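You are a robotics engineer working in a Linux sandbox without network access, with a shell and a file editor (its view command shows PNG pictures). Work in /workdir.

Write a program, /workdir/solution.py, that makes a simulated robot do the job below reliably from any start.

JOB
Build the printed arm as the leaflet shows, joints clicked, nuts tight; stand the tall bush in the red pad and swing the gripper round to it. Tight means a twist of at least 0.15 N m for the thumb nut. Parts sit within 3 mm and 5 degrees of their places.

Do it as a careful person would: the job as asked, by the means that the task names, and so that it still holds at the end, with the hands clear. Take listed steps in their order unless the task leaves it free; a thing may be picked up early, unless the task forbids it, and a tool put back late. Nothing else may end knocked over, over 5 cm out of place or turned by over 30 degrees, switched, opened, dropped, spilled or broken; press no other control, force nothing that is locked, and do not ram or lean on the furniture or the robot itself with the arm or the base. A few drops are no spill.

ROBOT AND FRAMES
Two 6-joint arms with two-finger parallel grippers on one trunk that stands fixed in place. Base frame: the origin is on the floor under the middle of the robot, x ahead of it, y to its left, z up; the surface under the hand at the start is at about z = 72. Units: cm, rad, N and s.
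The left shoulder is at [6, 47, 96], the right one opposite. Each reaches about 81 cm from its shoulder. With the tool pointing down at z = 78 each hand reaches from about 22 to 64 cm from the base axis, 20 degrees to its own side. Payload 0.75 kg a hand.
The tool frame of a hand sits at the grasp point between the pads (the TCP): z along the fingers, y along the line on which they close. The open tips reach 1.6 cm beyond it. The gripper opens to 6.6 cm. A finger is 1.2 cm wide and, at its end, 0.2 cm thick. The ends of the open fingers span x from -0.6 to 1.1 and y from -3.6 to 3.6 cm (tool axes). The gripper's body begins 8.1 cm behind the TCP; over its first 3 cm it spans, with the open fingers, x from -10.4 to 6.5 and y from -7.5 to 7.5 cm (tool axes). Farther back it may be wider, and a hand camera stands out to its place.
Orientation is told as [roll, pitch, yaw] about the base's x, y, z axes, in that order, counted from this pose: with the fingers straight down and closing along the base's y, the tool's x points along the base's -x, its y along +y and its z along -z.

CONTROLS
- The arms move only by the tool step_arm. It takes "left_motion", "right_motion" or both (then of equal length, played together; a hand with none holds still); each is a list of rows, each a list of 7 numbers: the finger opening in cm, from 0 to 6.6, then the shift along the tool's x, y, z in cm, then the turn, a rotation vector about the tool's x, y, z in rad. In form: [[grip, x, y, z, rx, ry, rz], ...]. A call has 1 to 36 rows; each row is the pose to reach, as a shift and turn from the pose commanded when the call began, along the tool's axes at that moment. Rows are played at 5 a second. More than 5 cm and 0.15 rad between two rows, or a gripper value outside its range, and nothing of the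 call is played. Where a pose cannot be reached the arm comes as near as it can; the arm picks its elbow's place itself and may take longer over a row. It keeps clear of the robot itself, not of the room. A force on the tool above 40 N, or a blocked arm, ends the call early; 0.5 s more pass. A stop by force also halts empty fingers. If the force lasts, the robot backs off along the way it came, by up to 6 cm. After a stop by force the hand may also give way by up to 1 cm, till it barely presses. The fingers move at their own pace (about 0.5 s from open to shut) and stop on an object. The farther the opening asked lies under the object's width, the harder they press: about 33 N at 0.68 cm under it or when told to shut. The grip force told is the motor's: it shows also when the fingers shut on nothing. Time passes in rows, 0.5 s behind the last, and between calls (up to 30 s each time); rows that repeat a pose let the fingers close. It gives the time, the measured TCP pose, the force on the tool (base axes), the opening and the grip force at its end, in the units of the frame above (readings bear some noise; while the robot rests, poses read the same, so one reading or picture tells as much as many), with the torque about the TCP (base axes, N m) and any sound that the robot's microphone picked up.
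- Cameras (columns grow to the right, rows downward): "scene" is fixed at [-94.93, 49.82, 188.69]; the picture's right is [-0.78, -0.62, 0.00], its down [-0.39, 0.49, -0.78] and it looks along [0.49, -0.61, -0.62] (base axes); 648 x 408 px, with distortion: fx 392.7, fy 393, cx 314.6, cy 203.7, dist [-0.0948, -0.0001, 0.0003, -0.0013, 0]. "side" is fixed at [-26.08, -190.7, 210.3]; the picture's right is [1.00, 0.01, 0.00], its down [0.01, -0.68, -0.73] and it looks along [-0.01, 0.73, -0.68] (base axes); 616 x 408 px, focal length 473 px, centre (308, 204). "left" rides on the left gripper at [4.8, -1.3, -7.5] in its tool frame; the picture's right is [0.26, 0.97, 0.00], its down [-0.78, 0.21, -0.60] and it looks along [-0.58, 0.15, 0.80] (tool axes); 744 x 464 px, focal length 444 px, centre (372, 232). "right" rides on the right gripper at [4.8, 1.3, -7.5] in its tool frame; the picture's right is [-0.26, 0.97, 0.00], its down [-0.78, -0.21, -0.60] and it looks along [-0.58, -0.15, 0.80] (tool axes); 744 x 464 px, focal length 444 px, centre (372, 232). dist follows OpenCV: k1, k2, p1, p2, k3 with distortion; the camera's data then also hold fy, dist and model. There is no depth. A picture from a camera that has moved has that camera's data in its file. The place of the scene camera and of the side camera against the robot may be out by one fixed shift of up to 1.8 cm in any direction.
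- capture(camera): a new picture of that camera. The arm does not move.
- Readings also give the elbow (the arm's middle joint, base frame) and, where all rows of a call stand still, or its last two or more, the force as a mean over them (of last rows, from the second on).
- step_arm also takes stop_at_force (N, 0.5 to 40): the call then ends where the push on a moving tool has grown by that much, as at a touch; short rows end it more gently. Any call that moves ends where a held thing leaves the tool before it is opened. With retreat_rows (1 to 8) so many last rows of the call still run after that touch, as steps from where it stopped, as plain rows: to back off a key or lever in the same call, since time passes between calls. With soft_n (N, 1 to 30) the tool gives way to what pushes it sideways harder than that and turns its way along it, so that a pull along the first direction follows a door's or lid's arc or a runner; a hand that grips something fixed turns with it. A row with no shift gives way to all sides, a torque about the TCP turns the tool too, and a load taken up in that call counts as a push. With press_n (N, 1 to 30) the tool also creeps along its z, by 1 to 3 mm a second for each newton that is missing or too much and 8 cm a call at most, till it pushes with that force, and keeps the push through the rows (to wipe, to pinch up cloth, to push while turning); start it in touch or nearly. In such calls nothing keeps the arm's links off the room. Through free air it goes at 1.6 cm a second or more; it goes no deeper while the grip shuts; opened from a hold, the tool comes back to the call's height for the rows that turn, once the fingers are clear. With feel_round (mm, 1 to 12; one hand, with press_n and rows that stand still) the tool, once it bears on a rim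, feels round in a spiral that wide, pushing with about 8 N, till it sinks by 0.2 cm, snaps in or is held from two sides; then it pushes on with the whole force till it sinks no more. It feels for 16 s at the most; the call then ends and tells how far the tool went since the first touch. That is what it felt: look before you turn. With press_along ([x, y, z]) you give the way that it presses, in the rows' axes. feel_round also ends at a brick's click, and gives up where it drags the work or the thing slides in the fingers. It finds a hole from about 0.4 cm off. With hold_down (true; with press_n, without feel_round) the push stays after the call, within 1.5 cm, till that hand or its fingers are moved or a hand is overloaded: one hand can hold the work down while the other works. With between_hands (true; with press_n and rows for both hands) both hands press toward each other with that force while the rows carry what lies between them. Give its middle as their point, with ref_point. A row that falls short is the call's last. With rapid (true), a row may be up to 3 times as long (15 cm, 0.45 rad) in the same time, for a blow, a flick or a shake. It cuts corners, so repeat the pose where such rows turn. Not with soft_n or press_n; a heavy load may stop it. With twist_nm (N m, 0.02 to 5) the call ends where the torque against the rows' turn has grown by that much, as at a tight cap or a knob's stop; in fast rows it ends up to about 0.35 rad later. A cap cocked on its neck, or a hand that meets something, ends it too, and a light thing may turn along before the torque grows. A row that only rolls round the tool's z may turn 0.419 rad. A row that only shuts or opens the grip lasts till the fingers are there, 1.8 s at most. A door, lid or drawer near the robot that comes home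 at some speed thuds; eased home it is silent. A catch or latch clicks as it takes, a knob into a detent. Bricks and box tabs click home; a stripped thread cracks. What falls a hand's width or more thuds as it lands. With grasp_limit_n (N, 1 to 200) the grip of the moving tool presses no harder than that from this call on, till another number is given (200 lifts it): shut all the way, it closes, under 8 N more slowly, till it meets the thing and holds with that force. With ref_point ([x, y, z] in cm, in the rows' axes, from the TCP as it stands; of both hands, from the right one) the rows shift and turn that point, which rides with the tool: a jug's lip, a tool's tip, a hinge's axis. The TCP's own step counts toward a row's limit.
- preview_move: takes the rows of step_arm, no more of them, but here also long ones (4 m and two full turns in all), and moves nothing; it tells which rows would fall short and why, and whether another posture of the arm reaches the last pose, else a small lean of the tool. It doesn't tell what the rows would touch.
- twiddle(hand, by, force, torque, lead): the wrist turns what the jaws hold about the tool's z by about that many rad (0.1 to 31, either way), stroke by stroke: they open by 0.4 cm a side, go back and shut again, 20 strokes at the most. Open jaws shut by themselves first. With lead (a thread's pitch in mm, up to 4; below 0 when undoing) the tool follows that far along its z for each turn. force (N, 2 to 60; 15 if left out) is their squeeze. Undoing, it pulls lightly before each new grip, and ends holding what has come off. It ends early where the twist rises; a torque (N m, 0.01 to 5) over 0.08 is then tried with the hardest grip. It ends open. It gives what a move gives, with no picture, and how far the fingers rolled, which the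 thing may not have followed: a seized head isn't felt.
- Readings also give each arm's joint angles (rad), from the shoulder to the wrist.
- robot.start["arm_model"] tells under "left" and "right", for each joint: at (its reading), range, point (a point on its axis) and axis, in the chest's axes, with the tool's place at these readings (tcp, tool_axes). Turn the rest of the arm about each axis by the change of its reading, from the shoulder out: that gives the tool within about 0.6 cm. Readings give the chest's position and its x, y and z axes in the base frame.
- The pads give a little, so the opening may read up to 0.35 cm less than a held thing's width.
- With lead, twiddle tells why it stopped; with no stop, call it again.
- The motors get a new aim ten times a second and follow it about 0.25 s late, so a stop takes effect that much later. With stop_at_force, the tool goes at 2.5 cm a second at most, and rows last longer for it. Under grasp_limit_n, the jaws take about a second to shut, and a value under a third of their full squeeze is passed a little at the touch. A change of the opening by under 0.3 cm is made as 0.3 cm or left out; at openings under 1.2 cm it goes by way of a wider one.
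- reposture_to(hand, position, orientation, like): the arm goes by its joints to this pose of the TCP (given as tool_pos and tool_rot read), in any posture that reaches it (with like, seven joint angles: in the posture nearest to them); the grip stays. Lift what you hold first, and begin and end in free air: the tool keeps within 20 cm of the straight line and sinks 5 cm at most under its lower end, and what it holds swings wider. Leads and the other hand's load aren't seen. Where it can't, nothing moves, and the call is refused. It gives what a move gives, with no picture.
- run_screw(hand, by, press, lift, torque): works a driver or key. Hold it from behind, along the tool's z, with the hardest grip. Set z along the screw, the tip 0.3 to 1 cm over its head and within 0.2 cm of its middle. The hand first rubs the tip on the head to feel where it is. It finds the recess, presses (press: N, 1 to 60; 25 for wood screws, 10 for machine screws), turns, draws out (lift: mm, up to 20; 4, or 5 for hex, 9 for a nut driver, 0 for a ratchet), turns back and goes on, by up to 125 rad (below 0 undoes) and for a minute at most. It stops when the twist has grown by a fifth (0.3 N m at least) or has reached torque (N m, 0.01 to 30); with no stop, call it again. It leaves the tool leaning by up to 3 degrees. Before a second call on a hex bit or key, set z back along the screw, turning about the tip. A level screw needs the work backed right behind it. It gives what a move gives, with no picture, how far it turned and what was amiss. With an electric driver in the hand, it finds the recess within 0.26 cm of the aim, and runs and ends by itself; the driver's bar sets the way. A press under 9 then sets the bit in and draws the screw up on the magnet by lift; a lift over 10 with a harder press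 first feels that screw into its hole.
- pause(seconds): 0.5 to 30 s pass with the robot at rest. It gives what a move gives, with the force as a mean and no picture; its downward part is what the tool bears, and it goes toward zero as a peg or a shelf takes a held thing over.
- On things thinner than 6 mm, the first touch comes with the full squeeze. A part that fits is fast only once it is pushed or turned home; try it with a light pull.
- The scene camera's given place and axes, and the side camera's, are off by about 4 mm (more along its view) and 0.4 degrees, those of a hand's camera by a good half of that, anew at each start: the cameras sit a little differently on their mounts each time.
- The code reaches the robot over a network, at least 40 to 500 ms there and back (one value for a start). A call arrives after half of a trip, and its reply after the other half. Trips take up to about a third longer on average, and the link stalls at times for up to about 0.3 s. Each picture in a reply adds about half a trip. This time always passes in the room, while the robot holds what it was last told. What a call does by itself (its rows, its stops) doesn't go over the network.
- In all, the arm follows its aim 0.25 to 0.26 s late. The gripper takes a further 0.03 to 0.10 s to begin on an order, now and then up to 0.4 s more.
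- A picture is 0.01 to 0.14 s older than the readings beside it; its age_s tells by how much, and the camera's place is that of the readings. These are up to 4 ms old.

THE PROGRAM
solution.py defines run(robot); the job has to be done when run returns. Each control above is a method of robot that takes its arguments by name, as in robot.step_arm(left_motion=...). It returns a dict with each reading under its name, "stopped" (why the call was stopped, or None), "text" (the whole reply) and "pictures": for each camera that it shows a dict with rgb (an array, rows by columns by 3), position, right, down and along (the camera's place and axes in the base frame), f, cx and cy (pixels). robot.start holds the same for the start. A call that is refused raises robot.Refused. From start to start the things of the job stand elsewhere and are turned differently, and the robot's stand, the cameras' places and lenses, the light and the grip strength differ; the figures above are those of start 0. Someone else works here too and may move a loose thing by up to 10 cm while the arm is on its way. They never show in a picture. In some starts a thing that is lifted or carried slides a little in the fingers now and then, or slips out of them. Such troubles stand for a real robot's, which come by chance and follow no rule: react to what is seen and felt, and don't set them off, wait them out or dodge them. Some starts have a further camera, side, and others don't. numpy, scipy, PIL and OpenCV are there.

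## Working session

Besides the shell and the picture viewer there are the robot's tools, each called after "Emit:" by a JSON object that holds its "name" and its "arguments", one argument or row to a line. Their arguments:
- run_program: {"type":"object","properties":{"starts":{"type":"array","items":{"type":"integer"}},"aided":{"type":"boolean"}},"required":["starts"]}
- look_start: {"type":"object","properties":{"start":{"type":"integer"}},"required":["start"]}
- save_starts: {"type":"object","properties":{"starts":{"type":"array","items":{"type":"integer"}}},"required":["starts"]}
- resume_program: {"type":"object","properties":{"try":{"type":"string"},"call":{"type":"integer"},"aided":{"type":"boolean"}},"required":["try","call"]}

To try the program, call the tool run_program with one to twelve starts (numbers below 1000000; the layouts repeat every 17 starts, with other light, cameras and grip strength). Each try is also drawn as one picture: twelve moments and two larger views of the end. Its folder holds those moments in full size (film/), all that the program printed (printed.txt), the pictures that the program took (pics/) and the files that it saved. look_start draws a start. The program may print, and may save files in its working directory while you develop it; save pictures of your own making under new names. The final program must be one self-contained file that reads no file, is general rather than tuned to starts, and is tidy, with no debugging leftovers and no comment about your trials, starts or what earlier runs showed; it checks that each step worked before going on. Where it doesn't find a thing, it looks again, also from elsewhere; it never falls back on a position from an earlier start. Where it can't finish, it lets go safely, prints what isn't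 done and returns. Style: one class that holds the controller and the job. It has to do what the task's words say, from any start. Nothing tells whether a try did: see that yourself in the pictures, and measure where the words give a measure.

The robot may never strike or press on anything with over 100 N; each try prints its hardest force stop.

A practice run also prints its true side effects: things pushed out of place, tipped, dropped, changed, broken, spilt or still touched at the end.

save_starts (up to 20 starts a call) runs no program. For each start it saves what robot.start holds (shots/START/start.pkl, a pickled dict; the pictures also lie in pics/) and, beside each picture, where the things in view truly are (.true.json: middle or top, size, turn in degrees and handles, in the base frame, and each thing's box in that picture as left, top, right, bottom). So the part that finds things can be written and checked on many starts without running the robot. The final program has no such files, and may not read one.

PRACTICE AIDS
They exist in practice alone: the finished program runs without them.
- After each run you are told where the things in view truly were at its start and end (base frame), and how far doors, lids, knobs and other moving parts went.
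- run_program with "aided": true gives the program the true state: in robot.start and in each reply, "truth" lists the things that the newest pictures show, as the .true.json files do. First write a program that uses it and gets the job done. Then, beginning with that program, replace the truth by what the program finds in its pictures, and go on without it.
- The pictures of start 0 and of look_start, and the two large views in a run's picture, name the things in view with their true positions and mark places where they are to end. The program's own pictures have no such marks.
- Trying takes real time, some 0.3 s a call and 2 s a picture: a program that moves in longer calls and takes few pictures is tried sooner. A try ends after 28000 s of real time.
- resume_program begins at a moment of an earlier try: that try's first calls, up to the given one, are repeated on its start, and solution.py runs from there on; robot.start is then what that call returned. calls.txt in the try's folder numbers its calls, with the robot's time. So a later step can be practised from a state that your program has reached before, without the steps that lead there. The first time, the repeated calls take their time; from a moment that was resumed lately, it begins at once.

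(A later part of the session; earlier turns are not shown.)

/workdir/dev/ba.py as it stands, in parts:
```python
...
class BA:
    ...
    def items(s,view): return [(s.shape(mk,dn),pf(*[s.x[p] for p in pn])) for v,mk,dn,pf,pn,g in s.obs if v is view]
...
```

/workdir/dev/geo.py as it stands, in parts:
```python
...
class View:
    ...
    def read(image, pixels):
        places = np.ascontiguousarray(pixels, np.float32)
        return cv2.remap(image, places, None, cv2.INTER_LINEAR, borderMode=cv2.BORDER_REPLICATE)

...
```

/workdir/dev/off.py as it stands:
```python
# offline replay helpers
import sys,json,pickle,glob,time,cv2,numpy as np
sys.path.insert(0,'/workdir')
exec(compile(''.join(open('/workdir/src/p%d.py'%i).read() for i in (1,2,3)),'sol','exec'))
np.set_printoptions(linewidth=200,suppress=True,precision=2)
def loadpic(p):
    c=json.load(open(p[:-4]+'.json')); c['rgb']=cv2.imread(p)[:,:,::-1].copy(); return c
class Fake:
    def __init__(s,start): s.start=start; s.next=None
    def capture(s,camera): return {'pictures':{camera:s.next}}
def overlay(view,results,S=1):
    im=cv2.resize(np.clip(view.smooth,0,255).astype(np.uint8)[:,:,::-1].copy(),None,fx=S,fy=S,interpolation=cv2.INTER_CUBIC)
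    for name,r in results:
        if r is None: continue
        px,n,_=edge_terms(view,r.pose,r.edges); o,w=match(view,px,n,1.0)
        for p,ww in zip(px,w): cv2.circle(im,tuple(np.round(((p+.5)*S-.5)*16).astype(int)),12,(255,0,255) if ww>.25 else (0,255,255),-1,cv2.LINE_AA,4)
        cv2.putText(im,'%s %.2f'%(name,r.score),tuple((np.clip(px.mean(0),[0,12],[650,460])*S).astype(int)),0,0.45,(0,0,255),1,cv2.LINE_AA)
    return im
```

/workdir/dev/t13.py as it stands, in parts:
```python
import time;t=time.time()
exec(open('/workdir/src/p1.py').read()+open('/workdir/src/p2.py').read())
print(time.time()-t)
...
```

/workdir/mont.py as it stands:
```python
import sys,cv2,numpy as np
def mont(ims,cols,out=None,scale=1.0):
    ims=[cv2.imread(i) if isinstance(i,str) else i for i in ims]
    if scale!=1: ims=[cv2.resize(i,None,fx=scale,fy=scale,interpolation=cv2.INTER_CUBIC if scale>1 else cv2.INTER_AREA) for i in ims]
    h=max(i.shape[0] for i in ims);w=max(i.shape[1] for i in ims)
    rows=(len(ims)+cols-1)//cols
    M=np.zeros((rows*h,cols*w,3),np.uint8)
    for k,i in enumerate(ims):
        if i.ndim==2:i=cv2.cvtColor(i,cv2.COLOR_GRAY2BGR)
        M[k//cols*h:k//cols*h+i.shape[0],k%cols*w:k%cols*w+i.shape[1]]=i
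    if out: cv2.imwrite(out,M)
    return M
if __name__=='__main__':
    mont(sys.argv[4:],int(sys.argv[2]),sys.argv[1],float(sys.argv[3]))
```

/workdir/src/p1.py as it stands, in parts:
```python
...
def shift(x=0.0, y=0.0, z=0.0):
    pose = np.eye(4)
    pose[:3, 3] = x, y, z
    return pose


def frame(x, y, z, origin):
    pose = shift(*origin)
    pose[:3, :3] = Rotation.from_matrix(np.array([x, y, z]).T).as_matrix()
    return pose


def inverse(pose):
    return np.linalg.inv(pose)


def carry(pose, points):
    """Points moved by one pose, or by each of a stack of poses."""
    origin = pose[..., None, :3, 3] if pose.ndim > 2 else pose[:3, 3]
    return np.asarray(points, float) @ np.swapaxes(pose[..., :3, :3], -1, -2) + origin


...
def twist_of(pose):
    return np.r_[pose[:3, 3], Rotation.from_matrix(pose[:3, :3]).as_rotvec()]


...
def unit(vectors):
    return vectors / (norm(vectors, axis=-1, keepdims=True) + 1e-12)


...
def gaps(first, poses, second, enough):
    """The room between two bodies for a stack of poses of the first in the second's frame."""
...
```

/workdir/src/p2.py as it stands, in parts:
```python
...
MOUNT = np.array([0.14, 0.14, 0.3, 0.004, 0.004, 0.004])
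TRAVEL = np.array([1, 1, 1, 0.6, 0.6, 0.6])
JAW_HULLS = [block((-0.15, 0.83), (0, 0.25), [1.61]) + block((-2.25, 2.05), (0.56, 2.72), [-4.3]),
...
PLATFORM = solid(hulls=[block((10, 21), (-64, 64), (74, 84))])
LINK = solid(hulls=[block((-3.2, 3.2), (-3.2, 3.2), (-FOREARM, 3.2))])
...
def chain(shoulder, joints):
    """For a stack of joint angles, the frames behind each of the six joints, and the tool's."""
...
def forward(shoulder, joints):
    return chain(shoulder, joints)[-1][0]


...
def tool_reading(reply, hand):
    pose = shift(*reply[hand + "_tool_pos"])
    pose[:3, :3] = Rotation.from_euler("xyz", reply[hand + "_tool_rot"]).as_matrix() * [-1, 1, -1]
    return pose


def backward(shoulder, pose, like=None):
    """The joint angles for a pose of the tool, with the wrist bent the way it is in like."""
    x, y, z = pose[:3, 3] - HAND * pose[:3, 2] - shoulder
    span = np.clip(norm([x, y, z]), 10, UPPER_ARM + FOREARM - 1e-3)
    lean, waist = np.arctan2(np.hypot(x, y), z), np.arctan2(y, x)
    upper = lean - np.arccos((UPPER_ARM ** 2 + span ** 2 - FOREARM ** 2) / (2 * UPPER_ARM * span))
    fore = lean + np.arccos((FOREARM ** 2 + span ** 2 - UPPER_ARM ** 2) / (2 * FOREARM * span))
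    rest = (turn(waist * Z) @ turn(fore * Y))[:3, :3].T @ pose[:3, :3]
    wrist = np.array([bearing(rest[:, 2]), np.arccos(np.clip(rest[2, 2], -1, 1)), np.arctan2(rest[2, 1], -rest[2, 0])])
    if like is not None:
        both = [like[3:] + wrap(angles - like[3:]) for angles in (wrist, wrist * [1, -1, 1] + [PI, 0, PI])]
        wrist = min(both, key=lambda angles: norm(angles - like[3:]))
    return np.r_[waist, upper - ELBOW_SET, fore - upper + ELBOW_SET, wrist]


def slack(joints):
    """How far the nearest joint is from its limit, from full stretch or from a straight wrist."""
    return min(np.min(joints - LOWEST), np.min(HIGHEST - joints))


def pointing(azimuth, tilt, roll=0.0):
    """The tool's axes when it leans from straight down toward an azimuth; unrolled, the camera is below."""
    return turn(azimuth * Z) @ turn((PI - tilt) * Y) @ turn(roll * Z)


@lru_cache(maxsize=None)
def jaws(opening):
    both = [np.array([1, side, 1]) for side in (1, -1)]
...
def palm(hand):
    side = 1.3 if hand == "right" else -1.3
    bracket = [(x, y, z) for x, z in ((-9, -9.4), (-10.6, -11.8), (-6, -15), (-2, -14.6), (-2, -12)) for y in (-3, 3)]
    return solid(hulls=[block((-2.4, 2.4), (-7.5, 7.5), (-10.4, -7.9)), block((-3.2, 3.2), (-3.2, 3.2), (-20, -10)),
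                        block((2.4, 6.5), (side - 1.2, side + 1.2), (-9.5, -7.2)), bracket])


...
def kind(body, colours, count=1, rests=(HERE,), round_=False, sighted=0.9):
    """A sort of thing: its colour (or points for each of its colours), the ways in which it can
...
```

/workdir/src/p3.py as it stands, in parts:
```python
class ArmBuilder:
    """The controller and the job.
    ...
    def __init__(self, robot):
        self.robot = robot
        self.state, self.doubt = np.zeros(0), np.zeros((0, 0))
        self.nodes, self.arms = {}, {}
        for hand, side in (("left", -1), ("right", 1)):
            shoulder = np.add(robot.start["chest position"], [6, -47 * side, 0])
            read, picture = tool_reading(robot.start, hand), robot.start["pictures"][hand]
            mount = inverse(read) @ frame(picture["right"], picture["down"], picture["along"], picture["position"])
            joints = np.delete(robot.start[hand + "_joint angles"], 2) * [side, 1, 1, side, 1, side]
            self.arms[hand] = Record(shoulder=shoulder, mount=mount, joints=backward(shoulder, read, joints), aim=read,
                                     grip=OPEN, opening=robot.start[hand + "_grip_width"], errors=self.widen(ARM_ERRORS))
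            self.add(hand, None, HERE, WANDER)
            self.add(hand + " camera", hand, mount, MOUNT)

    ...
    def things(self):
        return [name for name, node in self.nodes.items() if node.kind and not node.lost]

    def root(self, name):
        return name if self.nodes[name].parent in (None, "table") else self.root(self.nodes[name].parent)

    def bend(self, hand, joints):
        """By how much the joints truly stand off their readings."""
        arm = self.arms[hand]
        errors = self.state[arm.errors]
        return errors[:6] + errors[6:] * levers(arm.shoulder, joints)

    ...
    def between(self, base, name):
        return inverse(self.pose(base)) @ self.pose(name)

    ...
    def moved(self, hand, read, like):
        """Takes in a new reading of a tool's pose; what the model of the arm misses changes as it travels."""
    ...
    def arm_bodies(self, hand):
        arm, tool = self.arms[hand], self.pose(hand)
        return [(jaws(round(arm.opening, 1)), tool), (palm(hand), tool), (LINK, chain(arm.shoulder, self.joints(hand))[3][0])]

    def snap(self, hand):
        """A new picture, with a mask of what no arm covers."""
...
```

```bash
cd /workdir; cat > src/p4.py <<'E'

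    # -------------------------------------------------------------- moving

    def take(self, reply):
        for hand, arm in self.arms.items():
            self.moved(hand, tool_reading(reply, hand), joint_reading(reply, hand))
            arm.opening = max(0.0, reply[hand + "_grip_width"])
        return reply

    def lead(self, hand):
        """How far the command of each joint lies ahead of its reading."""
        arm = self.arms[hand]
        return backward(arm.shoulder, arm.aim, arm.joints) - arm.joints

    def play(self, hand, poses, grip=None, **options):
        """Commands the tool through poses, and keeps track of where each joint's friction band lies."""
        arm = self.arms[hand]
        grips = np.broadcast_to(arm.grip if grip is None else grip, len(poses))
        rows = [[float(g), *map(float, twist_of(inverse(arm.aim) @ pose))] for g, pose in zip(grips, poses)]
        before = arm.joints
        reply = self.take(self.robot.step_arm(**{hand + "_motion": rows}, **options))
        arm.grip, arm.aim = grips[-1], tool_reading(reply, hand) if reply["stopped"] else poses[-1]
        if not reply["stopped"]:
            lead, went = self.lead(hand), arm.joints - before
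            still = np.clip(arm.band, lead - FRICTION, lead + FRICTION)
            arm.band = np.clip(np.where(np.abs(went) > 0.002, lead - np.sign(went) * FRICTION, still), -0.025, 0.025)
        return reply

    def follow(self, hand, corners, pace=1.0, grip=None):
        """Commands the joints along straight lines through corners, starting and ending gently."""
        arm = self.arms[hand]
        path = densify([backward(arm.shoulder, arm.aim, arm.joints), *corners], 0.02)
        poses = chain(arm.shoulder, path)[-1]
        steps = np.array([twist_of(step) for step in inverse(poses[:-1]) @ poses[1:]])
        cost = np.max([norm(steps[:, :3], axis=1) / 4, norm(steps[:, 3:], axis=1) / 0.125,
                       np.abs(np.diff(path, axis=0)).max(1) / 0.2], 0)
        cost = np.r_[0, np.cumsum(cost + 1e-9)] / pace
        count = int(cost[-1] + min(2, 3 * cost[-1])) + 1
        speeds = np.minimum(np.minimum(np.arange(count) + 1, count - np.arange(count)), 3)
        marks = cost[-1] * np.cumsum(speeds) / speeds.sum()
        poses = chain(arm.shoulder, np.array([np.interp(marks, cost, angles) for angles in path.T]).T)[-1]
        for part in np.array_split(poses, 1 + (count - 1) // 26):
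            reply = self.play(hand, part, grip)
            if reply["stopped"]:
                break
        return reply

    def reading_for(self, hand, joints):
        return joints - self.bend(hand, joints - self.bend(hand, joints))

    def obstacles(self, skip=()):
        """The things that no hand holds."""
        names = [name for name in self.things() if name not in skip and self.root(name) not in self.arms]
        return [(PLATFORM, HERE)] + [(self.nodes[name].kind.body, self.pose(name)) for name in names]

    def load(self, hand):
        """What a hand holds, with its pose in the tool's frame."""
        return [(self.nodes[name].kind.body, self.between(hand, name)) for name in self.things() if self.root(name) == hand]

    def room(self, hand, joints, obstacles, opening=None, load=(), enough=2.5):
        """For a stack of true joint angles, the arm's least distance from the table and from obstacles."""
        frames = chain(self.arms[hand].shoulder, joints)
        opening = self.arms[hand].opening if opening is None else opening
        parts = [(jaws(round(opening, 1)), frames[-1], 0.0), (palm(hand), frames[-1], 0.4), (LINK, frames[3], 1.0)]
        room = np.full(len(frames[0]), enough)
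        for body, poses, spare in parts + [(body, frames[-1] @ held, 0.0) for body, held in load]:
            room = np.minimum(room, carry(poses, body.corners)[..., 2].min(1) - TABLE - spare)
            middles = carry(poses, [body.centre])[:, 0]
            for other, place in obstacles:
                if norm(middles - carry(place, other.centre), axis=1).min() < body.radius + other.radius + enough:
                    room = np.minimum(room, gaps(body, inverse(place) @ poses, other, enough + spare) - spare)
        return room

    def other_arm(self, hand):
        other = OTHER[hand]
        return self.arm_bodies(other) + [(body, self.pose(other) @ held) for body, held in self.load(other)]

    def route(self, hand, goal, opening):
        """Corners of a free way to true joint angles, or None."""
        shoulder, start = self.arms[hand].shoulder, self.joints(hand)
        obstacles, load = self.obstacles() + self.other_arm(hand), self.load(hand)
        ends = [forward(shoulder, joints) for joints in (start, goal)]
        least = self.room(hand, np.array([start, goal]), obstacles, opening, load)

        @lru_cache(maxsize=None)
        def free(first, last):
            path = densify([first, last], 0.04)
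            places = chain(shoulder, path)[-1][:, :3, 3]
            needed = [room - 0.2 + 0.2 * norm(places - end[:3, 3], axis=1) for room, end in zip(least, ends)]
            return np.all(self.room(hand, path, obstacles, opening, load) >= np.minimum(np.min(needed, 0), 2.2))

        def exits(pose, joints):
            away = [shift(z=rise) @ pose @ shift(z=-back) for rise, back in ((0, 7), (7, 0), (8, 8), (16, 5), (24, 12), (12, 18))]
            return [joints] + [q for q in (backward(shoulder, pose, joints) for pose in away) if slack(q) > 0]

        high = [[], [backward(shoulder, parked(hand))], [(start + goal) / 2 + [0, -0.45, 0.1, 0, 0, 0]]]
        ways = [[start, a, *via, b, goal] for a in exits(ends[0], start) for b in exits(ends[1], goal) for via in high]
        for way in sorted(ways, key=lambda way: norm(np.diff(way, axis=0) * TRAVEL, axis=1).sum()):
            if all(free(tuple(a), tuple(b)) for a, b in zip(way, way[1:])):
                return way[1:]

    def make_way(self, hand, poses):
        """Parks the other arm if it is near any of these poses."""
        joints = np.array([backward(self.arms[hand].shoulder, pose) for pose in poses])
        others = self.other_arm(hand)
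        if np.any(self.room(hand, joints, others, OPEN, enough=4) < self.room(hand, joints, [], OPEN, enough=4)):
            self.travel(OTHER[hand], parked(OTHER[hand]), insist=False)

    def travel(self, hand, pose, grip=None, insist=True):
        """Goes to a pose by a free way; arrives within a centimetre or so."""
        arm = self.arms[hand]
        goal, opening = backward(arm.shoulder, pose), arm.opening if grip is None else max(grip, arm.opening)
        way = self.route(hand, goal, opening)
        if way is None and insist:
            self.travel(OTHER[hand], parked(OTHER[hand]), insist=False)
            way = self.route(hand, goal, opening)
        if way is None:
            raise RuntimeError(f"no free way for the {hand} arm")
        last = [corner for corner in [self.joints(hand), *way] if norm(corner - goal) > 1e-6][-1:] or [goal]
        corners = [self.reading_for(hand, corner) + DROOP for corner in way]
        corners[-1] = corners[-1] + FRICTION * np.clip((goal - last[0]) / 0.02, -1, 1)
        if self.follow(hand, corners, grip=grip)["stopped"]:
            raise RuntimeError(f"the {hand} arm was stopped on its way")

    def facing(self, hand, point, distance_, axes, row=120):
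        """The tool's pose, with these axes, from which a point shows in a row of the picture."""
        ray = carry(self.nodes[hand + " camera"].local, distance_ * unit(np.array([0, (row - 232) / 444, 1])))
        return shift(*(point - carry(axes, ray))) @ axes
E
python - <<'E'
s=open('/workdir/src/p2.py').read()
s=s.replace('''def backward(''','''def joint_reading(reply, hand):
    side = -1 if hand == "left" else 1
    return np.delete(reply[hand + "_joint angles"], 2) * [side, 1, 1, side, 1, side]


def densify(corners, step):
    """Joint angles along straight lines through corners."""
    corners = np.array(corners)
    legs = [np.linspace(a, b, 2 + int(norm((b - a) * TRAVEL) / step))[1:] for a, b in zip(corners, corners[1:])]
    return np.concatenate([corners[:1], *legs])


def backward(''')
s=s.replace('''@lru_cache(maxsize=None)
def jaws''','''def parked(hand):
    side = 1 if hand == "left" else -1
    return shift(36, 30 * side, 104) @ pointing(-0.5 * side, 0.35)


@lru_cache(maxsize=None)
def jaws''')
s=s.replace('''TRAVEL =''','''FRICTION = np.array([0.004, 0.012, 0.010, 0.003, 0.003, 0.003])
DROOP = np.array([0, -0.005, -0.003, 0, -0.008, 0])
TRAVEL =''')
open('/workdir/src/p2.py','w').write(s)
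s=open('/workdir/src/p3.py').read()
s=s.replace('''            joints = np.delete(robot.start[hand + "_joint angles"], 2) * [side, 1, 1, side, 1, side]
            self.arms[hand] = Record(shoulder=shoulder, mount=mount, joints=backward(shoulder, read, joints), aim=read,
''','''            joints = backward(shoulder, read, joint_reading(robot.start, hand))
            self.arms[hand] = Record(shoulder=shoulder, mount=mount, joints=joints, aim=read, band=DROOP,
''')
open('/workdir/src/p3.py','w').write(s)
E
cat > dev/e10.py <<'E'

def run(robot):
    import pickle,time
    np.set_printoptions(linewidth=200,suppress=True,precision=2)
    b=ArmBuilder(robot); log=[]
    for hand,side in (("right",-1),("left",1)):
        for x,y,az,tilt,grip in ((46,2,0.3,0.1,OPEN),(32,10,0,-0.1,0),(32,26,0,-0.1,0),(45,22,0,0,0),(58,24,-0.2,0.15,0),(66,10,0.1,0.3,0)):
            pose=b.facing(hand,np.array([x,side*y,TABLE]),34,pointing(-side*az,tilt))
            t=time.time()
            b.travel(hand,pose,grip)
            v=b.snap(hand); log.append((hand,b.arms[hand].opening,{h:a.joints for h,a in b.arms.items()}))
            print(hand,pose[:3,3],b.pose(hand)[:3,3],1e3*b.lead(hand),b.arms[hand].opening,time.time()-t)
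        b.travel(hand,parked(hand))
    pickle.dump((robot.start,log),open('log.pkl','wb'))
E
cat > mk.sh <<'E'
#!/bin/bash
# mk.sh extra... : builds solution.py from src + extras
cd /workdir; cat src/p[0-9].py "$@" > solution.py; python -c "import ast;ast.parse(open('solution.py').read())"; wc -l solution.py
E
chmod +x mk.sh; sed -i "s/for i in (1,2,3))/for i in range(1,10) if glob.glob('\/workdir\/src\/p%d.py'%i))/" dev/off.py; ./mk.sh dev/e10.py; cd dev; cat > /tmp/t.py <<'E'
from off import *
st=pickle.load(open('/workdir/shots/0/start.pkl','rb'))
b=ArmBuilder(Fake(st))
for hand,side in (("right",-1),("left",1)):
    print(backward(b.arms[hand].shoulder,parked(hand)))
    for x,y,az,tilt,grip in ((46,2,0.3,0.1,OPEN),(32,10,0,-0.1,0),(32,26,0,-0.1,0),(45,22,0,0,0),(58,24,-0.2,0.15,0),(66,10,0.1,0.3,0)):
        pose=b.facing(hand,np.array([x,side*y,TABLE]),34,pointing(-side*az,tilt))
        q=backward(b.arms[hand].shoulder,pose); t=time.time(); w=b.route(hand,q,6.6)
        print(pose[:3,3],q,slack(q),None if w is None else len(w),time.time()-t)
E
PYTHONPATH=. python /tmp/t.py
```

```text
1015 solution.pyTraceback (most recent call last):
  File "/tmp/t.py", line 1, in <module>
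    from off import *
  File "/workdir/dev/off.py", line 2, in <module>
    import sys,json,pickle,glob,time,cv2,numpy as np
ModuleNotFoundError: No module named 'cv2'
```

```bash
cd /workdir/dev; cp /tmp/t.py t21.py; python t21.py
```

```text
[ 0.52 -0.27  1.96 -0.01  1.09  0.02]
[35.74 -3.06 95.04] [ 1.    0.59  1.07 -0.07  1.4   0.71] 0.5613377026900144 3 0.01602315902709961
[26.67 -7.98 96.59] [1.04 0.34 1.42 0.09 1.43 1.03] 0.6732489089604032 3 0.006926536560058594
[ 26.67 -23.98  96.59] [ 0.79 -0.07  1.97  0.07  1.31  0.77] 0.7939579761757449 3 0.007285594940185547
[ 37.24 -19.98  95.94] [ 0.71  0.22  1.62 -0.    1.3   0.71] 0.8014813831926 3 0.00619816780090332
[ 47.38 -19.78  94.51] [ 0.63  0.44  1.35 -0.12  1.26  0.86] 0.7125590889880777 3 0.006420135498046875
[51.39 -9.43 92.57] [ 0.75  0.72  0.95 -0.19  1.24  0.69] 0.43142873613821753 3 0.00731348991394043
[-0.52 -0.27  1.96  0.01  1.09 -0.02]
[35.69  3.02 95.17] [-1.    0.59  1.07  0.07  1.41 -0.71] 0.5617716979074927 3 0.0069768428802490234
[26.66  7.93 96.72] [-1.05  0.34  1.42 -0.09  1.43 -1.03] 0.6687624371321266 3 0.006100177764892578
[26.66 23.93 96.72] [-0.79 -0.07  1.97 -0.07  1.31 -0.77] 0.7895881446108328 3 0.007267475128173828
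[37.21 19.93 96.06] [-0.71  0.22  1.62  0.    1.3  -0.71] 0.7974050648004642 3 0.006459712982177734
[47.34 19.73 94.63] [-0.63  0.44  1.35  0.12  1.26 -0.86] 0.7133180708982055 3 0.006787776947021484
[51.32  9.39 92.69] [-0.75  0.72  0.95  0.19  1.24 -0.69] 0.4329659231358638 3 0.007390260696411133
```

Emit:
{"name": "run_program", "arguments": {
  "starts": [17,18,19,21,22,23]
}}

```text
start 17: the program ran to its end; ended at 40 s after 26 calls; force stops 0; side effects: none; picture: runs/009_start17/film.png
truly, at the start (base frame, cm): arm foot middle [55.4, 15.8, 73.2], turned -66.0 degrees; gear motor middle [43.8, 7.6, 73.9], turned -120.0 degrees; motor clamp middle [31.3, -3.5, 72.5], turned -93.0 degrees; tall bush middle [29.1, -19.5, 73.8], turned -100.0 degrees; arm column middle [63.6, 7.4, 76.6], turned -106.0 degrees; shoulder bracket middle [67.9, 16.5, 75.6], turned -92.0 degrees; upper arm middle [55.1, -27.5, 73.6], turned -90.0 degrees; forearm middle [48.8, -25.6, 73.2], turned -12.0 degrees; gripper body middle [38.9, -21.4, 73.2], turned -101.0 degrees; gripper finger middle [37.1, -28.5, 72.6], turned -93.0 degrees; gripper finger middle [37.1, -32.9, 72.6], turned -78.0 degrees; thumb nut middle [40.7, 29.3, 72.7], turned 143.0 degrees; thumb nut middle [35.4, 8.6, 72.7], turned -177.0 degrees; thumb nut middle [41.4, 22.0, 72.7], turned -163.0 degrees; thumb nut middle [35.8, 20.8, 72.7], turned -177.0 degrees; waist hub middle [52.5, 0.5, 83.7], turned to -0.0 degrees (shut 0.0, open -75.0)
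truly, at the end (base frame, cm): arm foot middle [55.4, 15.8, 73.2], turned -66.0 degrees; gear motor middle [43.8, 7.6, 73.9], turned -120.0 degrees; motor clamp middle [31.3, -3.5, 72.5], turned -93.0 degrees; tall bush middle [29.1, -19.5, 73.8], turned -100.0 degrees; arm column middle [63.6, 7.4, 76.6], turned -106.0 degrees; shoulder bracket middle [67.9, 16.5, 75.6], turned -92.0 degrees; upper arm middle [55.1, -27.5, 73.6], turned -90.0 degrees; forearm middle [48.8, -25.6, 73.2], turned -12.0 degrees; gripper body middle [38.9, -21.4, 73.2], turned -101.0 degrees; gripper finger middle [37.1, -28.5, 72.6], turned -93.0 degrees; gripper finger middle [37.1, -32.9, 72.6], turned -78.0 degrees; waist hub middle [52.5, 0.5, 83.7], turned to -0.0 degrees (shut 0.0, open -75.0)
truly, parts that move: waist hub turns from 0 (shut) to -75 (open) degrees: -0 at the start, -0 to -0 on the way, -0 at the end
right [35.68 -3.04 94.99] [35.98 -2.66 95.2 ] [ 3.18 -1.35  7.6   1.29 -9.65 -1.6 ] 6.6 1.2357277870178223
right [26.6  -7.95 96.55] [26.7  -7.84 96.49] [  3.4  -16.01   3.8    5.78   6.12   0.34] 0.0 1.2208821773529053
right [ 26.6  -23.95  96.55] [ 26.75 -23.86  96.67] [ -0.92 -10.53   4.34  -4.82   1.07  -1.08] 0.0 1.2165873050689697
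right [ 37.18 -19.95  95.89] [ 37.41 -19.8   96.01] [ -0.58   8.09 -10.4   -8.27   2.17   4.47] 0.0 1.196655511856079
right [ 47.33 -19.74  94.45] [ 47.52 -19.55  94.55] [ -1.71   6.02  -8.56 -10.91  -2.88   5.01] 0.0 0.9366147518157959
right [51.34 -9.41 92.51] [51.54 -9.02 92.71] [ 2.56 -0.8   6.09 -6.35 -9.06 -0.5 ] 0.0 1.3468570709228516
left [35.7   3.08 95.15] [35.83  2.9  95.35] [ 3.83  7.52 -7.58  2.44 -6.16  6.84] 6.6 1.2957165241241455
left [26.64  7.98 96.7 ] [26.68  7.92 96.59] [ -3.57 -16.01   1.97  -3.68   5.22  -4.01] 0.0 1.0614373683929443
left [26.64 23.98 96.7 ] [26.62 23.87 96.8 ] [ 5.31 -9.86  2.69  4.92 -1.24  4.38] 0.0 1.2327418327331543
left [37.2  19.98 96.04] [37.38 19.91 96.18] [ -2.3    9.42 -11.74  13.47  -0.41  -6.47] 0.0 1.062560796737671
left [47.32 19.78 94.61] [47.37 19.59 94.6 ] [  4.48   8.79 -16.49   7.77   1.16  -2.77] 0.0 1.2734222412109375
left [51.32  9.45 92.67] [51.29  9.09 92.66] [-0.06  4.38 -9.67  4.77 -1.89  6.25] 0.0 1.1435327529907227

start 18: the program ran to its end; ended at 30 s after 26 calls; force stops 0; side effects: none; picture: runs/009_start18/film.png
truly, at the start (base frame, cm): arm foot middle [50.5, 16.0, 73.2], turned -96.0 degrees; gear motor middle [43.7, 5.4, 73.9], turned -103.0 degrees; motor clamp middle [32.8, -5.6, 72.5], turned -63.0 degrees; tall bush middle [28.0, -22.1, 73.8], turned -71.0 degrees; arm column middle [66.6, 9.5, 76.6], turned -87.0 degrees; shoulder bracket middle [65.9, 18.1, 75.6], turned -114.0 degrees; upper arm middle [55.7, -18.0, 73.6], turned -86.0 degrees; forearm middle [49.5, -19.9, 73.2], turned 0.0 degrees; elbow cap middle [39.5, -23.3, 72.7], turned -119.0 degrees; gripper body middle [41.7, -15.7, 73.2], turned -105.0 degrees; gripper finger middle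 [49.4, -33.1, 72.6], turned -71.0 degrees; gripper finger middle [35.6, -30.0, 72.6], turned -129.0 degrees; thumb nut middle [39.6, 14.9, 72.7], turned 166.0 degrees; thumb nut middle [40.4, 23.7, 72.7], turned 173.0 degrees; waist hub middle [52.5, 0.5, 83.7], turned to -0.0 degrees (shut 0.0, open -75.0)
truly, at the end (base frame, cm): arm foot middle [50.5, 16.0, 73.2], turned -96.0 degrees; gear motor middle [43.7, 5.4, 73.9], turned -103.0 degrees; motor clamp middle [32.8, -5.6, 72.5], turned -63.0 degrees; tall bush middle [28.0, -22.1, 73.8], turned -71.0 degrees; arm column middle [66.6, 9.5, 76.6], turned -87.0 degrees; shoulder bracket middle [65.9, 18.1, 75.6], turned -114.0 degrees; upper arm middle [55.7, -18.0, 73.6], turned -86.0 degrees; forearm middle [49.5, -19.9, 73.2], turned 0.0 degrees; elbow cap middle [39.5, -23.3, 72.7], turned -119.0 degrees; gripper body middle [41.7, -15.7, 73.2], turned -105.0 degrees; gripper finger middle [49.4, -33.1, 72.6], turned -71.0 degrees; gripper finger middle [35.6, -30.0, 72.6], turned -129.0 degrees; waist hub middle [52.5, 0.5, 83.7], turned to -0.0 degrees (shut 0.0, open -75.0)
truly, parts that move: waist hub turns from 0 (shut) to -75 (open) degrees: -0 at the start, -0 to -0 on the way, -0 at the end
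right [35.69 -3.04 94.98] [35.82 -2.65 95.02] [ 0.55  2.01 -4.11  1.25 -0.77 -7.67] 6.6 1.1548466682434082
right [26.61 -7.95 96.54] [26.63 -7.74 96.51] [  0.42 -20.23  11.25   6.45  -0.51   0.97] 0.0 0.9296469688415527
right [ 26.61 -23.95  96.54] [ 26.65 -23.72  96.65] [ -5.01 -11.16   4.43  -7.2    2.47  -0.43] 0.0 1.143641471862793
right [ 37.19 -19.95  95.88] [ 37.24 -19.87  96.07] [ -2.42  13.13 -15.5   -7.88   1.18  -0.76] 0.0 0.9140658378601074
right [ 47.34 -19.75  94.45] [ 47.54 -19.59  94.61] [  0.15   6.44  -6.67 -14.08  -5.46   7.91] 0.0 0.9849081039428711
right [51.34 -9.41 92.51] [51.59 -9.16 92.74] [ 4.99  2.18  1.87 -6.78 -7.9   2.57] 0.0 1.061202049255371
left [35.68  3.02 95.14] [35.68  2.81 95.34] [  1.05  10.46 -13.34  -4.91  -2.36   4.23] 6.6 1.0437202453613281
left [26.64  7.92 96.69] [26.76  7.79 96.52] [ -2.32 -20.63   6.98  -8.72   3.99   2.27] 0.0 1.10174560546875
left [26.64 23.92 96.69] [26.64 23.79 96.9 ] [ 7.88 -8.8   5.64 -0.21 -3.42  7.18] 0.0 0.9918310642242432
left [37.2  19.92 96.04] [37.48 19.71 96.21] [ 3.46  6.62 -6.64  3.06  0.34  3.63] 0.0 0.9157512187957764
left [47.33 19.72 94.6 ] [47.54 19.55 94.81] [  2.28   9.33 -10.28   8.07  -1.22  -5.81] 0.0 1.0630791187286377
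left [51.31  9.39 92.66] [51.44  8.99 92.97] [-0.9   4.02  0.64  3.42 -6.28  2.39] 0.0 0.9202117919921875

start 19: the program ran to its end; ended at 29 s after 26 calls; force stops 0; side effects: none; picture: runs/009_start19/film.png
truly, at the start (base frame, cm): arm foot middle [48.3, 16.7, 73.2], turned -61.0 degrees; gear motor middle [42.0, 2.5, 73.9], turned -100.0 degrees; motor clamp middle [35.9, -9.2, 72.5], turned -90.0 degrees; tall bush middle [29.0, -13.2, 73.8], turned -112.0 degrees; arm column middle [58.7, 9.8, 76.6], turned -120.0 degrees; shoulder bracket middle [60.2, 24.4, 75.6], turned -77.0 degrees; upper arm middle [59.2, -20.4, 73.6], turned -90.0 degrees; forearm middle [50.5, -19.6, 73.2], turned 7.0 degrees; elbow cap middle [29.9, -7.3, 72.7], turned -71.0 degrees; gripper body middle [41.7, -17.4, 73.2], turned -73.0 degrees; gripper finger middle [32.9, -27.8, 72.6], turned -81.0 degrees; gripper finger middle [45.2, -33.6, 72.6], turned -54.0 degrees; thumb nut middle [46.4, 26.1, 72.7], turned 175.0 degrees; thumb nut middle [29.8, 11.5, 72.7], turned -159.0 degrees; thumb nut middle [40.1, 23.5, 72.7], turned -150.0 degrees; thumb nut middle [37.7, 13.8, 72.7], turned 148.0 degrees
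truly, at the end (base frame, cm): arm foot middle [48.3, 16.7, 73.2], turned -61.0 degrees; gear motor middle [42.0, 2.5, 73.9], turned -100.0 degrees; motor clamp middle [35.9, -9.2, 72.5], turned -90.0 degrees; tall bush middle [29.0, -13.2, 73.8], turned -112.0 degrees; arm column middle [58.7, 9.8, 76.6], turned -120.0 degrees; shoulder bracket middle [60.2, 24.4, 75.6], turned -77.0 degrees; upper arm middle [59.2, -20.4, 73.6], turned -90.0 degrees; forearm middle [50.5, -19.6, 73.2], turned 7.0 degrees; elbow cap middle [29.9, -7.3, 72.7], turned -71.0 degrees; gripper body middle [41.7, -17.4, 73.2], turned -73.0 degrees; gripper finger middle [32.9, -27.8, 72.6], turned -81.0 degrees; gripper finger middle [45.2, -33.6, 72.6], turned -54.0 degrees; thumb nut middle [46.4, 26.1, 72.7], turned 175.0 degrees; thumb nut middle [29.8, 11.5, 72.7], turned -159.0 degrees; thumb nut middle [40.1, 23.5, 72.7], turned -150.0 degrees; thumb nut middle [37.7, 13.8, 72.7], turned 148.0 degrees
right [35.73 -3.04 94.99] [35.96 -2.82 95.01] [-3.43  2.4  -4.95 -0.59 -4.26 -5.38] 6.59 1.0831291675567627
right [26.65 -7.96 96.54] [26.68 -7.9  96.53] [  3.18 -16.34   5.77   4.91   0.26   5.92] 0.0 0.8959543704986572
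right [ 26.65 -23.96  96.54] [ 26.72 -23.66  96.6 ] [ -3.48 -16.43   8.54 -10.86  -0.01   2.93] 0.0 1.1101906299591064
right [ 37.22 -19.96  95.89] [ 37.55 -19.75  96.01] [  1.4    4.93  -5.8  -11.89   1.73   1.31] 0.0 0.8369615077972412
right [ 47.37 -19.76  94.45] [ 47.59 -19.57  94.65] [ -0.82   6.06  -5.02 -12.87  -6.27  10.65] 0.0 0.8414797782897949
right [51.38 -9.42 92.52] [51.49 -8.89 92.6 ] [ 0.49 -1.17  3.11 -8.14 -5.18 -4.07] 0.0 1.1363415718078613
left [35.69  2.98 95.16] [35.79  2.78 95.14] [-2.43  4.4  -9.93 -0.3  -2.89  4.98] 6.59 1.014822244644165
left [26.66  7.89 96.71] [26.62  7.75 96.56] [  1.22 -17.88   3.66  -9.49   4.77   0.15] 0.0 1.1816225051879883
left [26.66 23.89 96.71] [26.68 23.76 96.81] [  7.38 -11.73   4.87  -0.09  -1.93   4.47] 0.0 1.0073010921478271
left [37.22 19.89 96.06] [37.54 19.67 96.35] [ 2.32  7.72 -3.88  4.47 -1.16  1.53] 0.0 0.8838436603546143
left [47.36 19.69 94.62] [47.63 19.46 94.95] [ 2.7   7.47 -3.56  7.66 -5.44 -5.22] 0.0 1.0225334167480469
left [51.32  9.35 92.68] [51.45  9.06 92.83] [-3.71  2.04 -0.03  8.61 -8.61  1.1 ] 0.0 1.00260591506958

start 21: the program ran to its end; ended at 30 s after 26 calls; force stops 0; side effects: none; picture: runs/009_start21/film.png
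truly, at the start (base frame, cm): arm foot middle [49.8, 23.8, 73.2], turned -66.0 degrees; gear motor middle [41.7, 7.8, 73.9], turned -66.0 degrees; motor clamp middle [31.6, -9.0, 72.5], turned -117.0 degrees; tall bush middle [30.0, -21.6, 73.8], turned -93.0 degrees; arm column middle [56.1, 12.3, 76.6], turned -121.0 degrees; shoulder bracket middle [62.4, 20.7, 75.6], turned -78.0 degrees; upper arm middle [57.4, -21.4, 73.6], turned -76.0 degrees; forearm middle [48.8, -25.6, 73.2], turned -12.0 degrees; elbow cap middle [46.2, -13.3, 72.7], turned -93.0 degrees; gripper body middle [39.2, -21.9, 73.2], turned -93.0 degrees; gripper finger middle [38.1, -28.3, 72.6], turned -78.0 degrees; gripper finger middle [33.2, -34.5, 72.6], turned -110.0 degrees; thumb nut middle [33.3, 15.6, 72.7], turned 174.0 degrees; thumb nut middle [29.3, 9.6, 72.7], turned 154.0 degrees; thumb nut middle [31.0, 28.4, 72.7], turned 168.0 degrees; thumb nut middle [37.6, 23.6, 72.7], turned -158.0 degrees
truly, at the end (base frame, cm): arm foot middle [49.8, 23.8, 73.2], turned -66.0 degrees; gear motor middle [41.7, 7.8, 73.9], turned -66.0 degrees; motor clamp middle [31.6, -9.0, 72.5], turned -117.0 degrees; tall bush middle [30.0, -21.6, 73.8], turned -93.0 degrees; arm column middle [56.1, 12.3, 76.6], turned -121.0 degrees; shoulder bracket middle [62.4, 20.7, 75.6], turned -78.0 degrees; upper arm middle [57.4, -21.4, 73.6], turned -76.0 degrees; forearm middle [48.8, -25.6, 73.2], turned -12.0 degrees; elbow cap middle [46.2, -13.3, 72.7], turned -93.0 degrees; gripper body middle [39.2, -21.9, 73.2], turned -93.0 degrees; gripper finger middle [38.1, -28.3, 72.6], turned -78.0 degrees; gripper finger middle [33.2, -34.5, 72.6], turned -110.0 degrees; thumb nut middle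 [33.3, 15.6, 72.7], turned 174.0 degrees; thumb nut middle [29.3, 9.6, 72.7], turned 154.0 degrees; thumb nut middle [31.0, 28.4, 72.7], turned 168.0 degrees; thumb nut middle [37.6, 23.6, 72.7], turned -158.0 degrees
right [35.71 -2.99 94.97] [35.83 -2.72 95.1 ] [ 2.59  6.08 -7.9  -1.26 -1.76 -2.49] 6.6 0.9031410217285156
right [26.64 -7.91 96.52] [26.6  -7.65 96.44] [ -1.98 -21.62  11.82   8.36  -0.55  -0.15] 0.0 0.9713571071624756
right [ 26.64 -23.91  96.52] [ 26.82 -23.82  96.6 ] [ -0.21 -11.53   4.34  -4.07   2.09   1.48] 0.0 1.1698687076568604
right [ 37.22 -19.91  95.86] [ 37.44 -19.73  96.03] [ -1.36   9.5  -10.91  -8.37   4.11   1.24] 0.0 0.9116265773773193
right [ 47.38 -19.71  94.43] [ 47.61 -19.63  94.56] [  0.15   7.79 -10.34  -9.95  -2.23   4.17] 0.0 0.8818330764770508
right [51.38 -9.36 92.5 ] [51.53 -8.88 92.74] [  2.82  -2.81  12.21 -12.51 -13.52   5.42] 0.0 1.1229538917541504
left [35.68  3.01 95.16] [35.74  2.83 95.45] [-0.26  8.82 -7.35 -5.24 -8.44  3.79] 6.6 0.8107359409332275
left [26.64  7.91 96.71] [26.75  7.86 96.52] [ -1.78 -17.42   1.64 -11.43   7.02  -4.76] 0.0 0.9672281742095947
left [26.64 23.91 96.71] [26.64 23.77 96.88] [ 7.89 -8.62  4.14 -0.35 -1.15  8.12] 0.0 0.869312047958374
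left [37.2  19.91 96.05] [37.45 19.78 96.31] [ 3.99 10.31 -9.03 -0.01  0.38  2.32] 0.0 0.9117672443389893
left [47.34 19.71 94.62] [47.49 19.46 94.78] [  4.63   9.27 -11.96   6.62   0.78   1.47] 0.0 1.0213000774383545
left [51.31  9.37 92.68] [51.37  9.09 92.95] [-1.36  7.74 -7.03  3.18 -4.41  4.07] 0.0 0.8291342258453369

start 22: the program ran to its end; ended at 37 s after 26 calls; force stops 0; side effects: none; picture: runs/009_start22/film.png
truly, at the start (base frame, cm): arm foot middle [53.6, 24.2, 73.2], turned -117.0 degrees; gear motor middle [43.2, 7.4, 73.9], turned -122.0 degrees; motor clamp middle [32.6, -7.5, 72.5], turned -94.0 degrees; tall bush middle [40.3, -17.7, 73.8], turned -121.0 degrees; arm column middle [57.8, 12.5, 76.6], turned -88.0 degrees; shoulder bracket middle [70.2, 18.3, 75.6], turned -70.0 degrees; upper arm middle [57.4, -26.3, 73.6], turned -106.0 degrees; forearm middle [48.8, -25.5, 73.2], turned -12.0 degrees; elbow cap middle [32.3, -20.8, 72.7], turned -109.0 degrees; gripper body middle [52.5, -13.2, 73.2], turned -110.0 degrees; gripper finger middle [36.5, -27.1, 72.6], turned -79.0 degrees; gripper finger middle [38.6, -33.6, 72.6], turned -94.0 degrees; thumb nut middle [34.5, 15.3, 72.7], turned -165.0 degrees; thumb nut middle [33.0, 10.0, 72.7], turned 160.0 degrees; thumb nut middle [40.8, 21.8, 72.7], turned 180.0 degrees; thumb nut middle [34.8, 22.6, 72.7], turned -163.0 degrees
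truly, at the end (base frame, cm): arm foot middle [53.6, 24.2, 73.2], turned -117.0 degrees; gear motor middle [43.2, 7.4, 73.9], turned -122.0 degrees; motor clamp middle [32.6, -7.5, 72.5], turned -94.0 degrees; tall bush middle [40.3, -17.7, 73.8], turned -121.0 degrees; arm column middle [57.8, 12.5, 76.6], turned -88.0 degrees; shoulder bracket middle [70.2, 18.3, 75.6], turned -70.0 degrees; upper arm middle [57.4, -26.3, 73.6], turned -106.0 degrees; forearm middle [48.8, -25.5, 73.2], turned -12.0 degrees; elbow cap middle [32.3, -20.8, 72.7], turned -109.0 degrees; gripper body middle [52.5, -13.2, 73.2], turned -110.0 degrees; gripper finger middle [36.5, -27.1, 72.6], turned -79.0 degrees; gripper finger middle [38.6, -33.6, 72.6], turned -94.0 degrees; thumb nut middle [34.5, 15.3, 72.7], turned -165.0 degrees; thumb nut middle [33.0, 10.0, 72.7], turned 160.0 degrees; thumb nut middle [40.8, 21.8, 72.7], turned 180.0 degrees; thumb nut middle [34.8, 22.6, 72.7], turned -163.0 degrees
right [35.76 -2.96 95.03] [35.8  -2.6  95.25] [ 0.25  4.65 -2.52 -0.74 -6.61 -3.06] 6.6 1.227370023727417
right [26.71 -7.89 96.57] [26.68 -7.71 96.47] [ -0.17 -18.33   5.95   6.45   3.88   0.24] 0.0 1.111285924911499
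right [ 26.71 -23.89  96.57] [ 26.82 -23.77  96.73] [ -2.04 -12.46   7.76  -5.17  -4.16  -0.95] 0.0 1.2623507976531982
right [ 37.28 -19.89  95.92] [ 37.39 -19.74  96.09] [ -1.69  10.7  -12.62 -10.19   0.73   1.99] 0.0 1.0570242404937744
right [ 47.44 -19.71  94.5 ] [ 47.69 -19.58  94.62] [-1.21  4.3  -4.76 -8.18 -7.07  5.83] 0.0 0.9469709396362305
right [51.42 -9.35 92.57] [51.51 -8.97 92.71] [  1.    -1.16   5.58  -4.85 -13.5   -5.31] 0.0 1.1436786651611328
left [35.72  3.04 95.11] [35.82  2.75 95.16] [-0.15  2.57 -4.32 -4.04 -6.29  3.27] 6.6 1.3189103603363037
left [26.67  7.95 96.66] [26.71  7.84 96.47] [ -1.72 -19.63   5.07  -6.9    3.81  -1.25] 0.0 1.184161901473999
left [26.67 23.95 96.66] [26.8  23.83 96.82] [  4.81 -10.19   5.75   0.15   0.07   4.32] 0.0 1.0574698448181152
left [37.23 19.95 96.  ] [37.54 19.9  96.16] [  0.84   8.95 -10.58   1.38   2.3    0.99] 0.0 1.1852693557739258
left [47.37 19.76 94.57] [47.6  19.69 94.75] [  1.5    8.65 -10.33   4.71  -2.82  -7.27] 0.0 0.9430162906646729
left [51.36  9.41 92.64] [51.45  9.1  92.7 ] [-2.96  4.01 -6.56  7.91 -2.32  2.52] 0.0 1.0379579067230225

start 23: the program ran to its end; ended at 29 s after 26 calls; force stops 0; side effects: none; picture: runs/009_start23/film.png
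truly, at the start (base frame, cm): arm foot middle [54.0, 21.7, 73.2], turned -65.0 degrees; gear motor middle [44.0, 0.1, 73.9], turned -122.0 degrees; motor clamp middle [29.3, 1.7, 72.5], turned -98.0 degrees; tall bush middle [38.0, -15.4, 73.8], turned -115.0 degrees; arm column middle [65.5, 8.9, 76.6], turned -71.0 degrees; shoulder bracket middle [63.9, 18.6, 75.6], turned -91.0 degrees; upper arm middle [56.7, -21.0, 73.6], turned -87.0 degrees; forearm middle [48.1, -30.5, 73.2], turned -2.0 degrees; elbow cap middle [41.1, -23.0, 72.7], turned -95.0 degrees; gripper body middle [44.8, -12.8, 73.2], turned -88.0 degrees; gripper finger middle [32.6, -27.8, 72.6], turned -93.0 degrees; gripper finger middle [36.4, -32.6, 72.6], turned -73.0 degrees; thumb nut middle [42.3, 12.3, 72.7], turned -156.0 degrees; thumb nut middle [33.7, 13.4, 72.7], turned -146.0 degrees; thumb nut middle [43.1, 25.1, 72.7], turned 161.0 degrees; thumb nut middle [47.2, 11.5, 72.7], turned -179.0 degrees
truly, at the end (base frame, cm): arm foot middle [54.0, 21.7, 73.2], turned -65.0 degrees; gear motor middle [44.0, 0.1, 73.9], turned -122.0 degrees; motor clamp middle [29.3, 1.7, 72.5], turned -98.0 degrees; tall bush middle [38.0, -15.4, 73.8], turned -115.0 degrees; arm column middle [65.5, 8.9, 76.6], turned -71.0 degrees; shoulder bracket middle [63.9, 18.6, 75.6], turned -91.0 degrees; upper arm middle [56.7, -21.0, 73.6], turned -87.0 degrees; forearm middle [48.1, -30.5, 73.2], turned -2.0 degrees; elbow cap middle [41.1, -23.0, 72.7], turned -95.0 degrees; gripper body middle [44.8, -12.8, 73.2], turned -88.0 degrees; gripper finger middle [32.6, -27.8, 72.6], turned -93.0 degrees; gripper finger middle [36.4, -32.6, 72.6], turned -73.0 degrees; thumb nut middle [42.3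, 12.3, 72.7], turned -156.0 degrees; thumb nut middle [47.2, 11.5, 72.7], turned -179.0 degrees; waist hub middle [52.5, 0.5, 83.7], turned to -0.0 degrees (shut 0.0, open -75.0)
truly, parts that move: waist hub turns from 0 (shut) to -75 (open) degrees: -0 at the start, -0 to -0 on the way, -0 at the end
right [35.69 -3.02 94.96] [35.94 -2.51 95.14] [  3.47  -8.01  18.34  -4.39 -11.13   6.94] 6.59 1.702808141708374
right [26.61 -7.92 96.52] [26.87 -7.64 96.56] [  4.76 -26.54  23.29   5.74  -7.71   6.84] 0.0 1.2323987483978271
right [ 26.61 -23.92  96.52] [ 26.73 -23.87  96.68] [  1.27 -11.08   5.98  -8.    -3.71   3.62] 0.0 0.9177100658416748
right [ 37.19 -19.92  95.86] [ 37.44 -19.86  95.82] [  2.38   5.21 -11.88 -10.64   1.86   7.27] 0.0 0.8236660957336426
right [ 47.35 -19.72  94.42] [ 47.72 -19.79  94.35] [  5.73   4.69 -11.74 -13.57   2.04  13.2 ] 0.0 0.9259366989135742
right [51.35 -9.38 92.49] [51.49 -8.98 92.63] [ 2.74  0.68  2.24 -9.44 -6.14 -1.18] 0.0 0.8076512813568115
left [35.7   3.03 95.16] [35.83  2.93 95.52] [ -3.56  13.75 -13.35  -1.23  -3.4    4.98] 6.59 1.0490553379058838
left [26.66  7.94 96.71] [26.57  7.98 96.55] [ -0.58 -10.58  -7.63  -7.38  10.55  -5.4 ] 0.0 0.8234131336212158
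left [26.66 23.94 96.71] [26.7  23.93 96.74] [ 0.87 -9.79  0.19  5.52  0.77 -2.08] 0.0 0.932126522064209
left [37.22 19.94 96.05] [37.38 19.8  96.35] [  2.38  14.5  -13.64   6.79   4.01   1.56] 0.0 1.186220645904541
left [47.35 19.74 94.62] [47.45 19.68 95.03] [  0.01  15.32 -12.71  12.7   -5.31  -5.38] 0.0 0.8219187259674072
left [51.33  9.4  92.68] [51.33  9.11 92.94] [-2.46  8.31 -7.78  8.92 -6.24 -3.11] 0.0 0.8123650550842285
```

```bash
cd /workdir; ls runs/009_start18/pics | grep png; python mont.py v/a.png 3 0.8 $(ls runs/009_start18/pics/0*_{right,left}.png | grep -v 000_)
```

```text
000_left.png
000_right.png
000_scene.png
000_side.png
002_right.png
004_right.png
007_right.png
009_right.png
011_right.png
014_right.png
017_left.png
020_left.png
022_left.png
024_left.png
027_left.png
029_left.png
```

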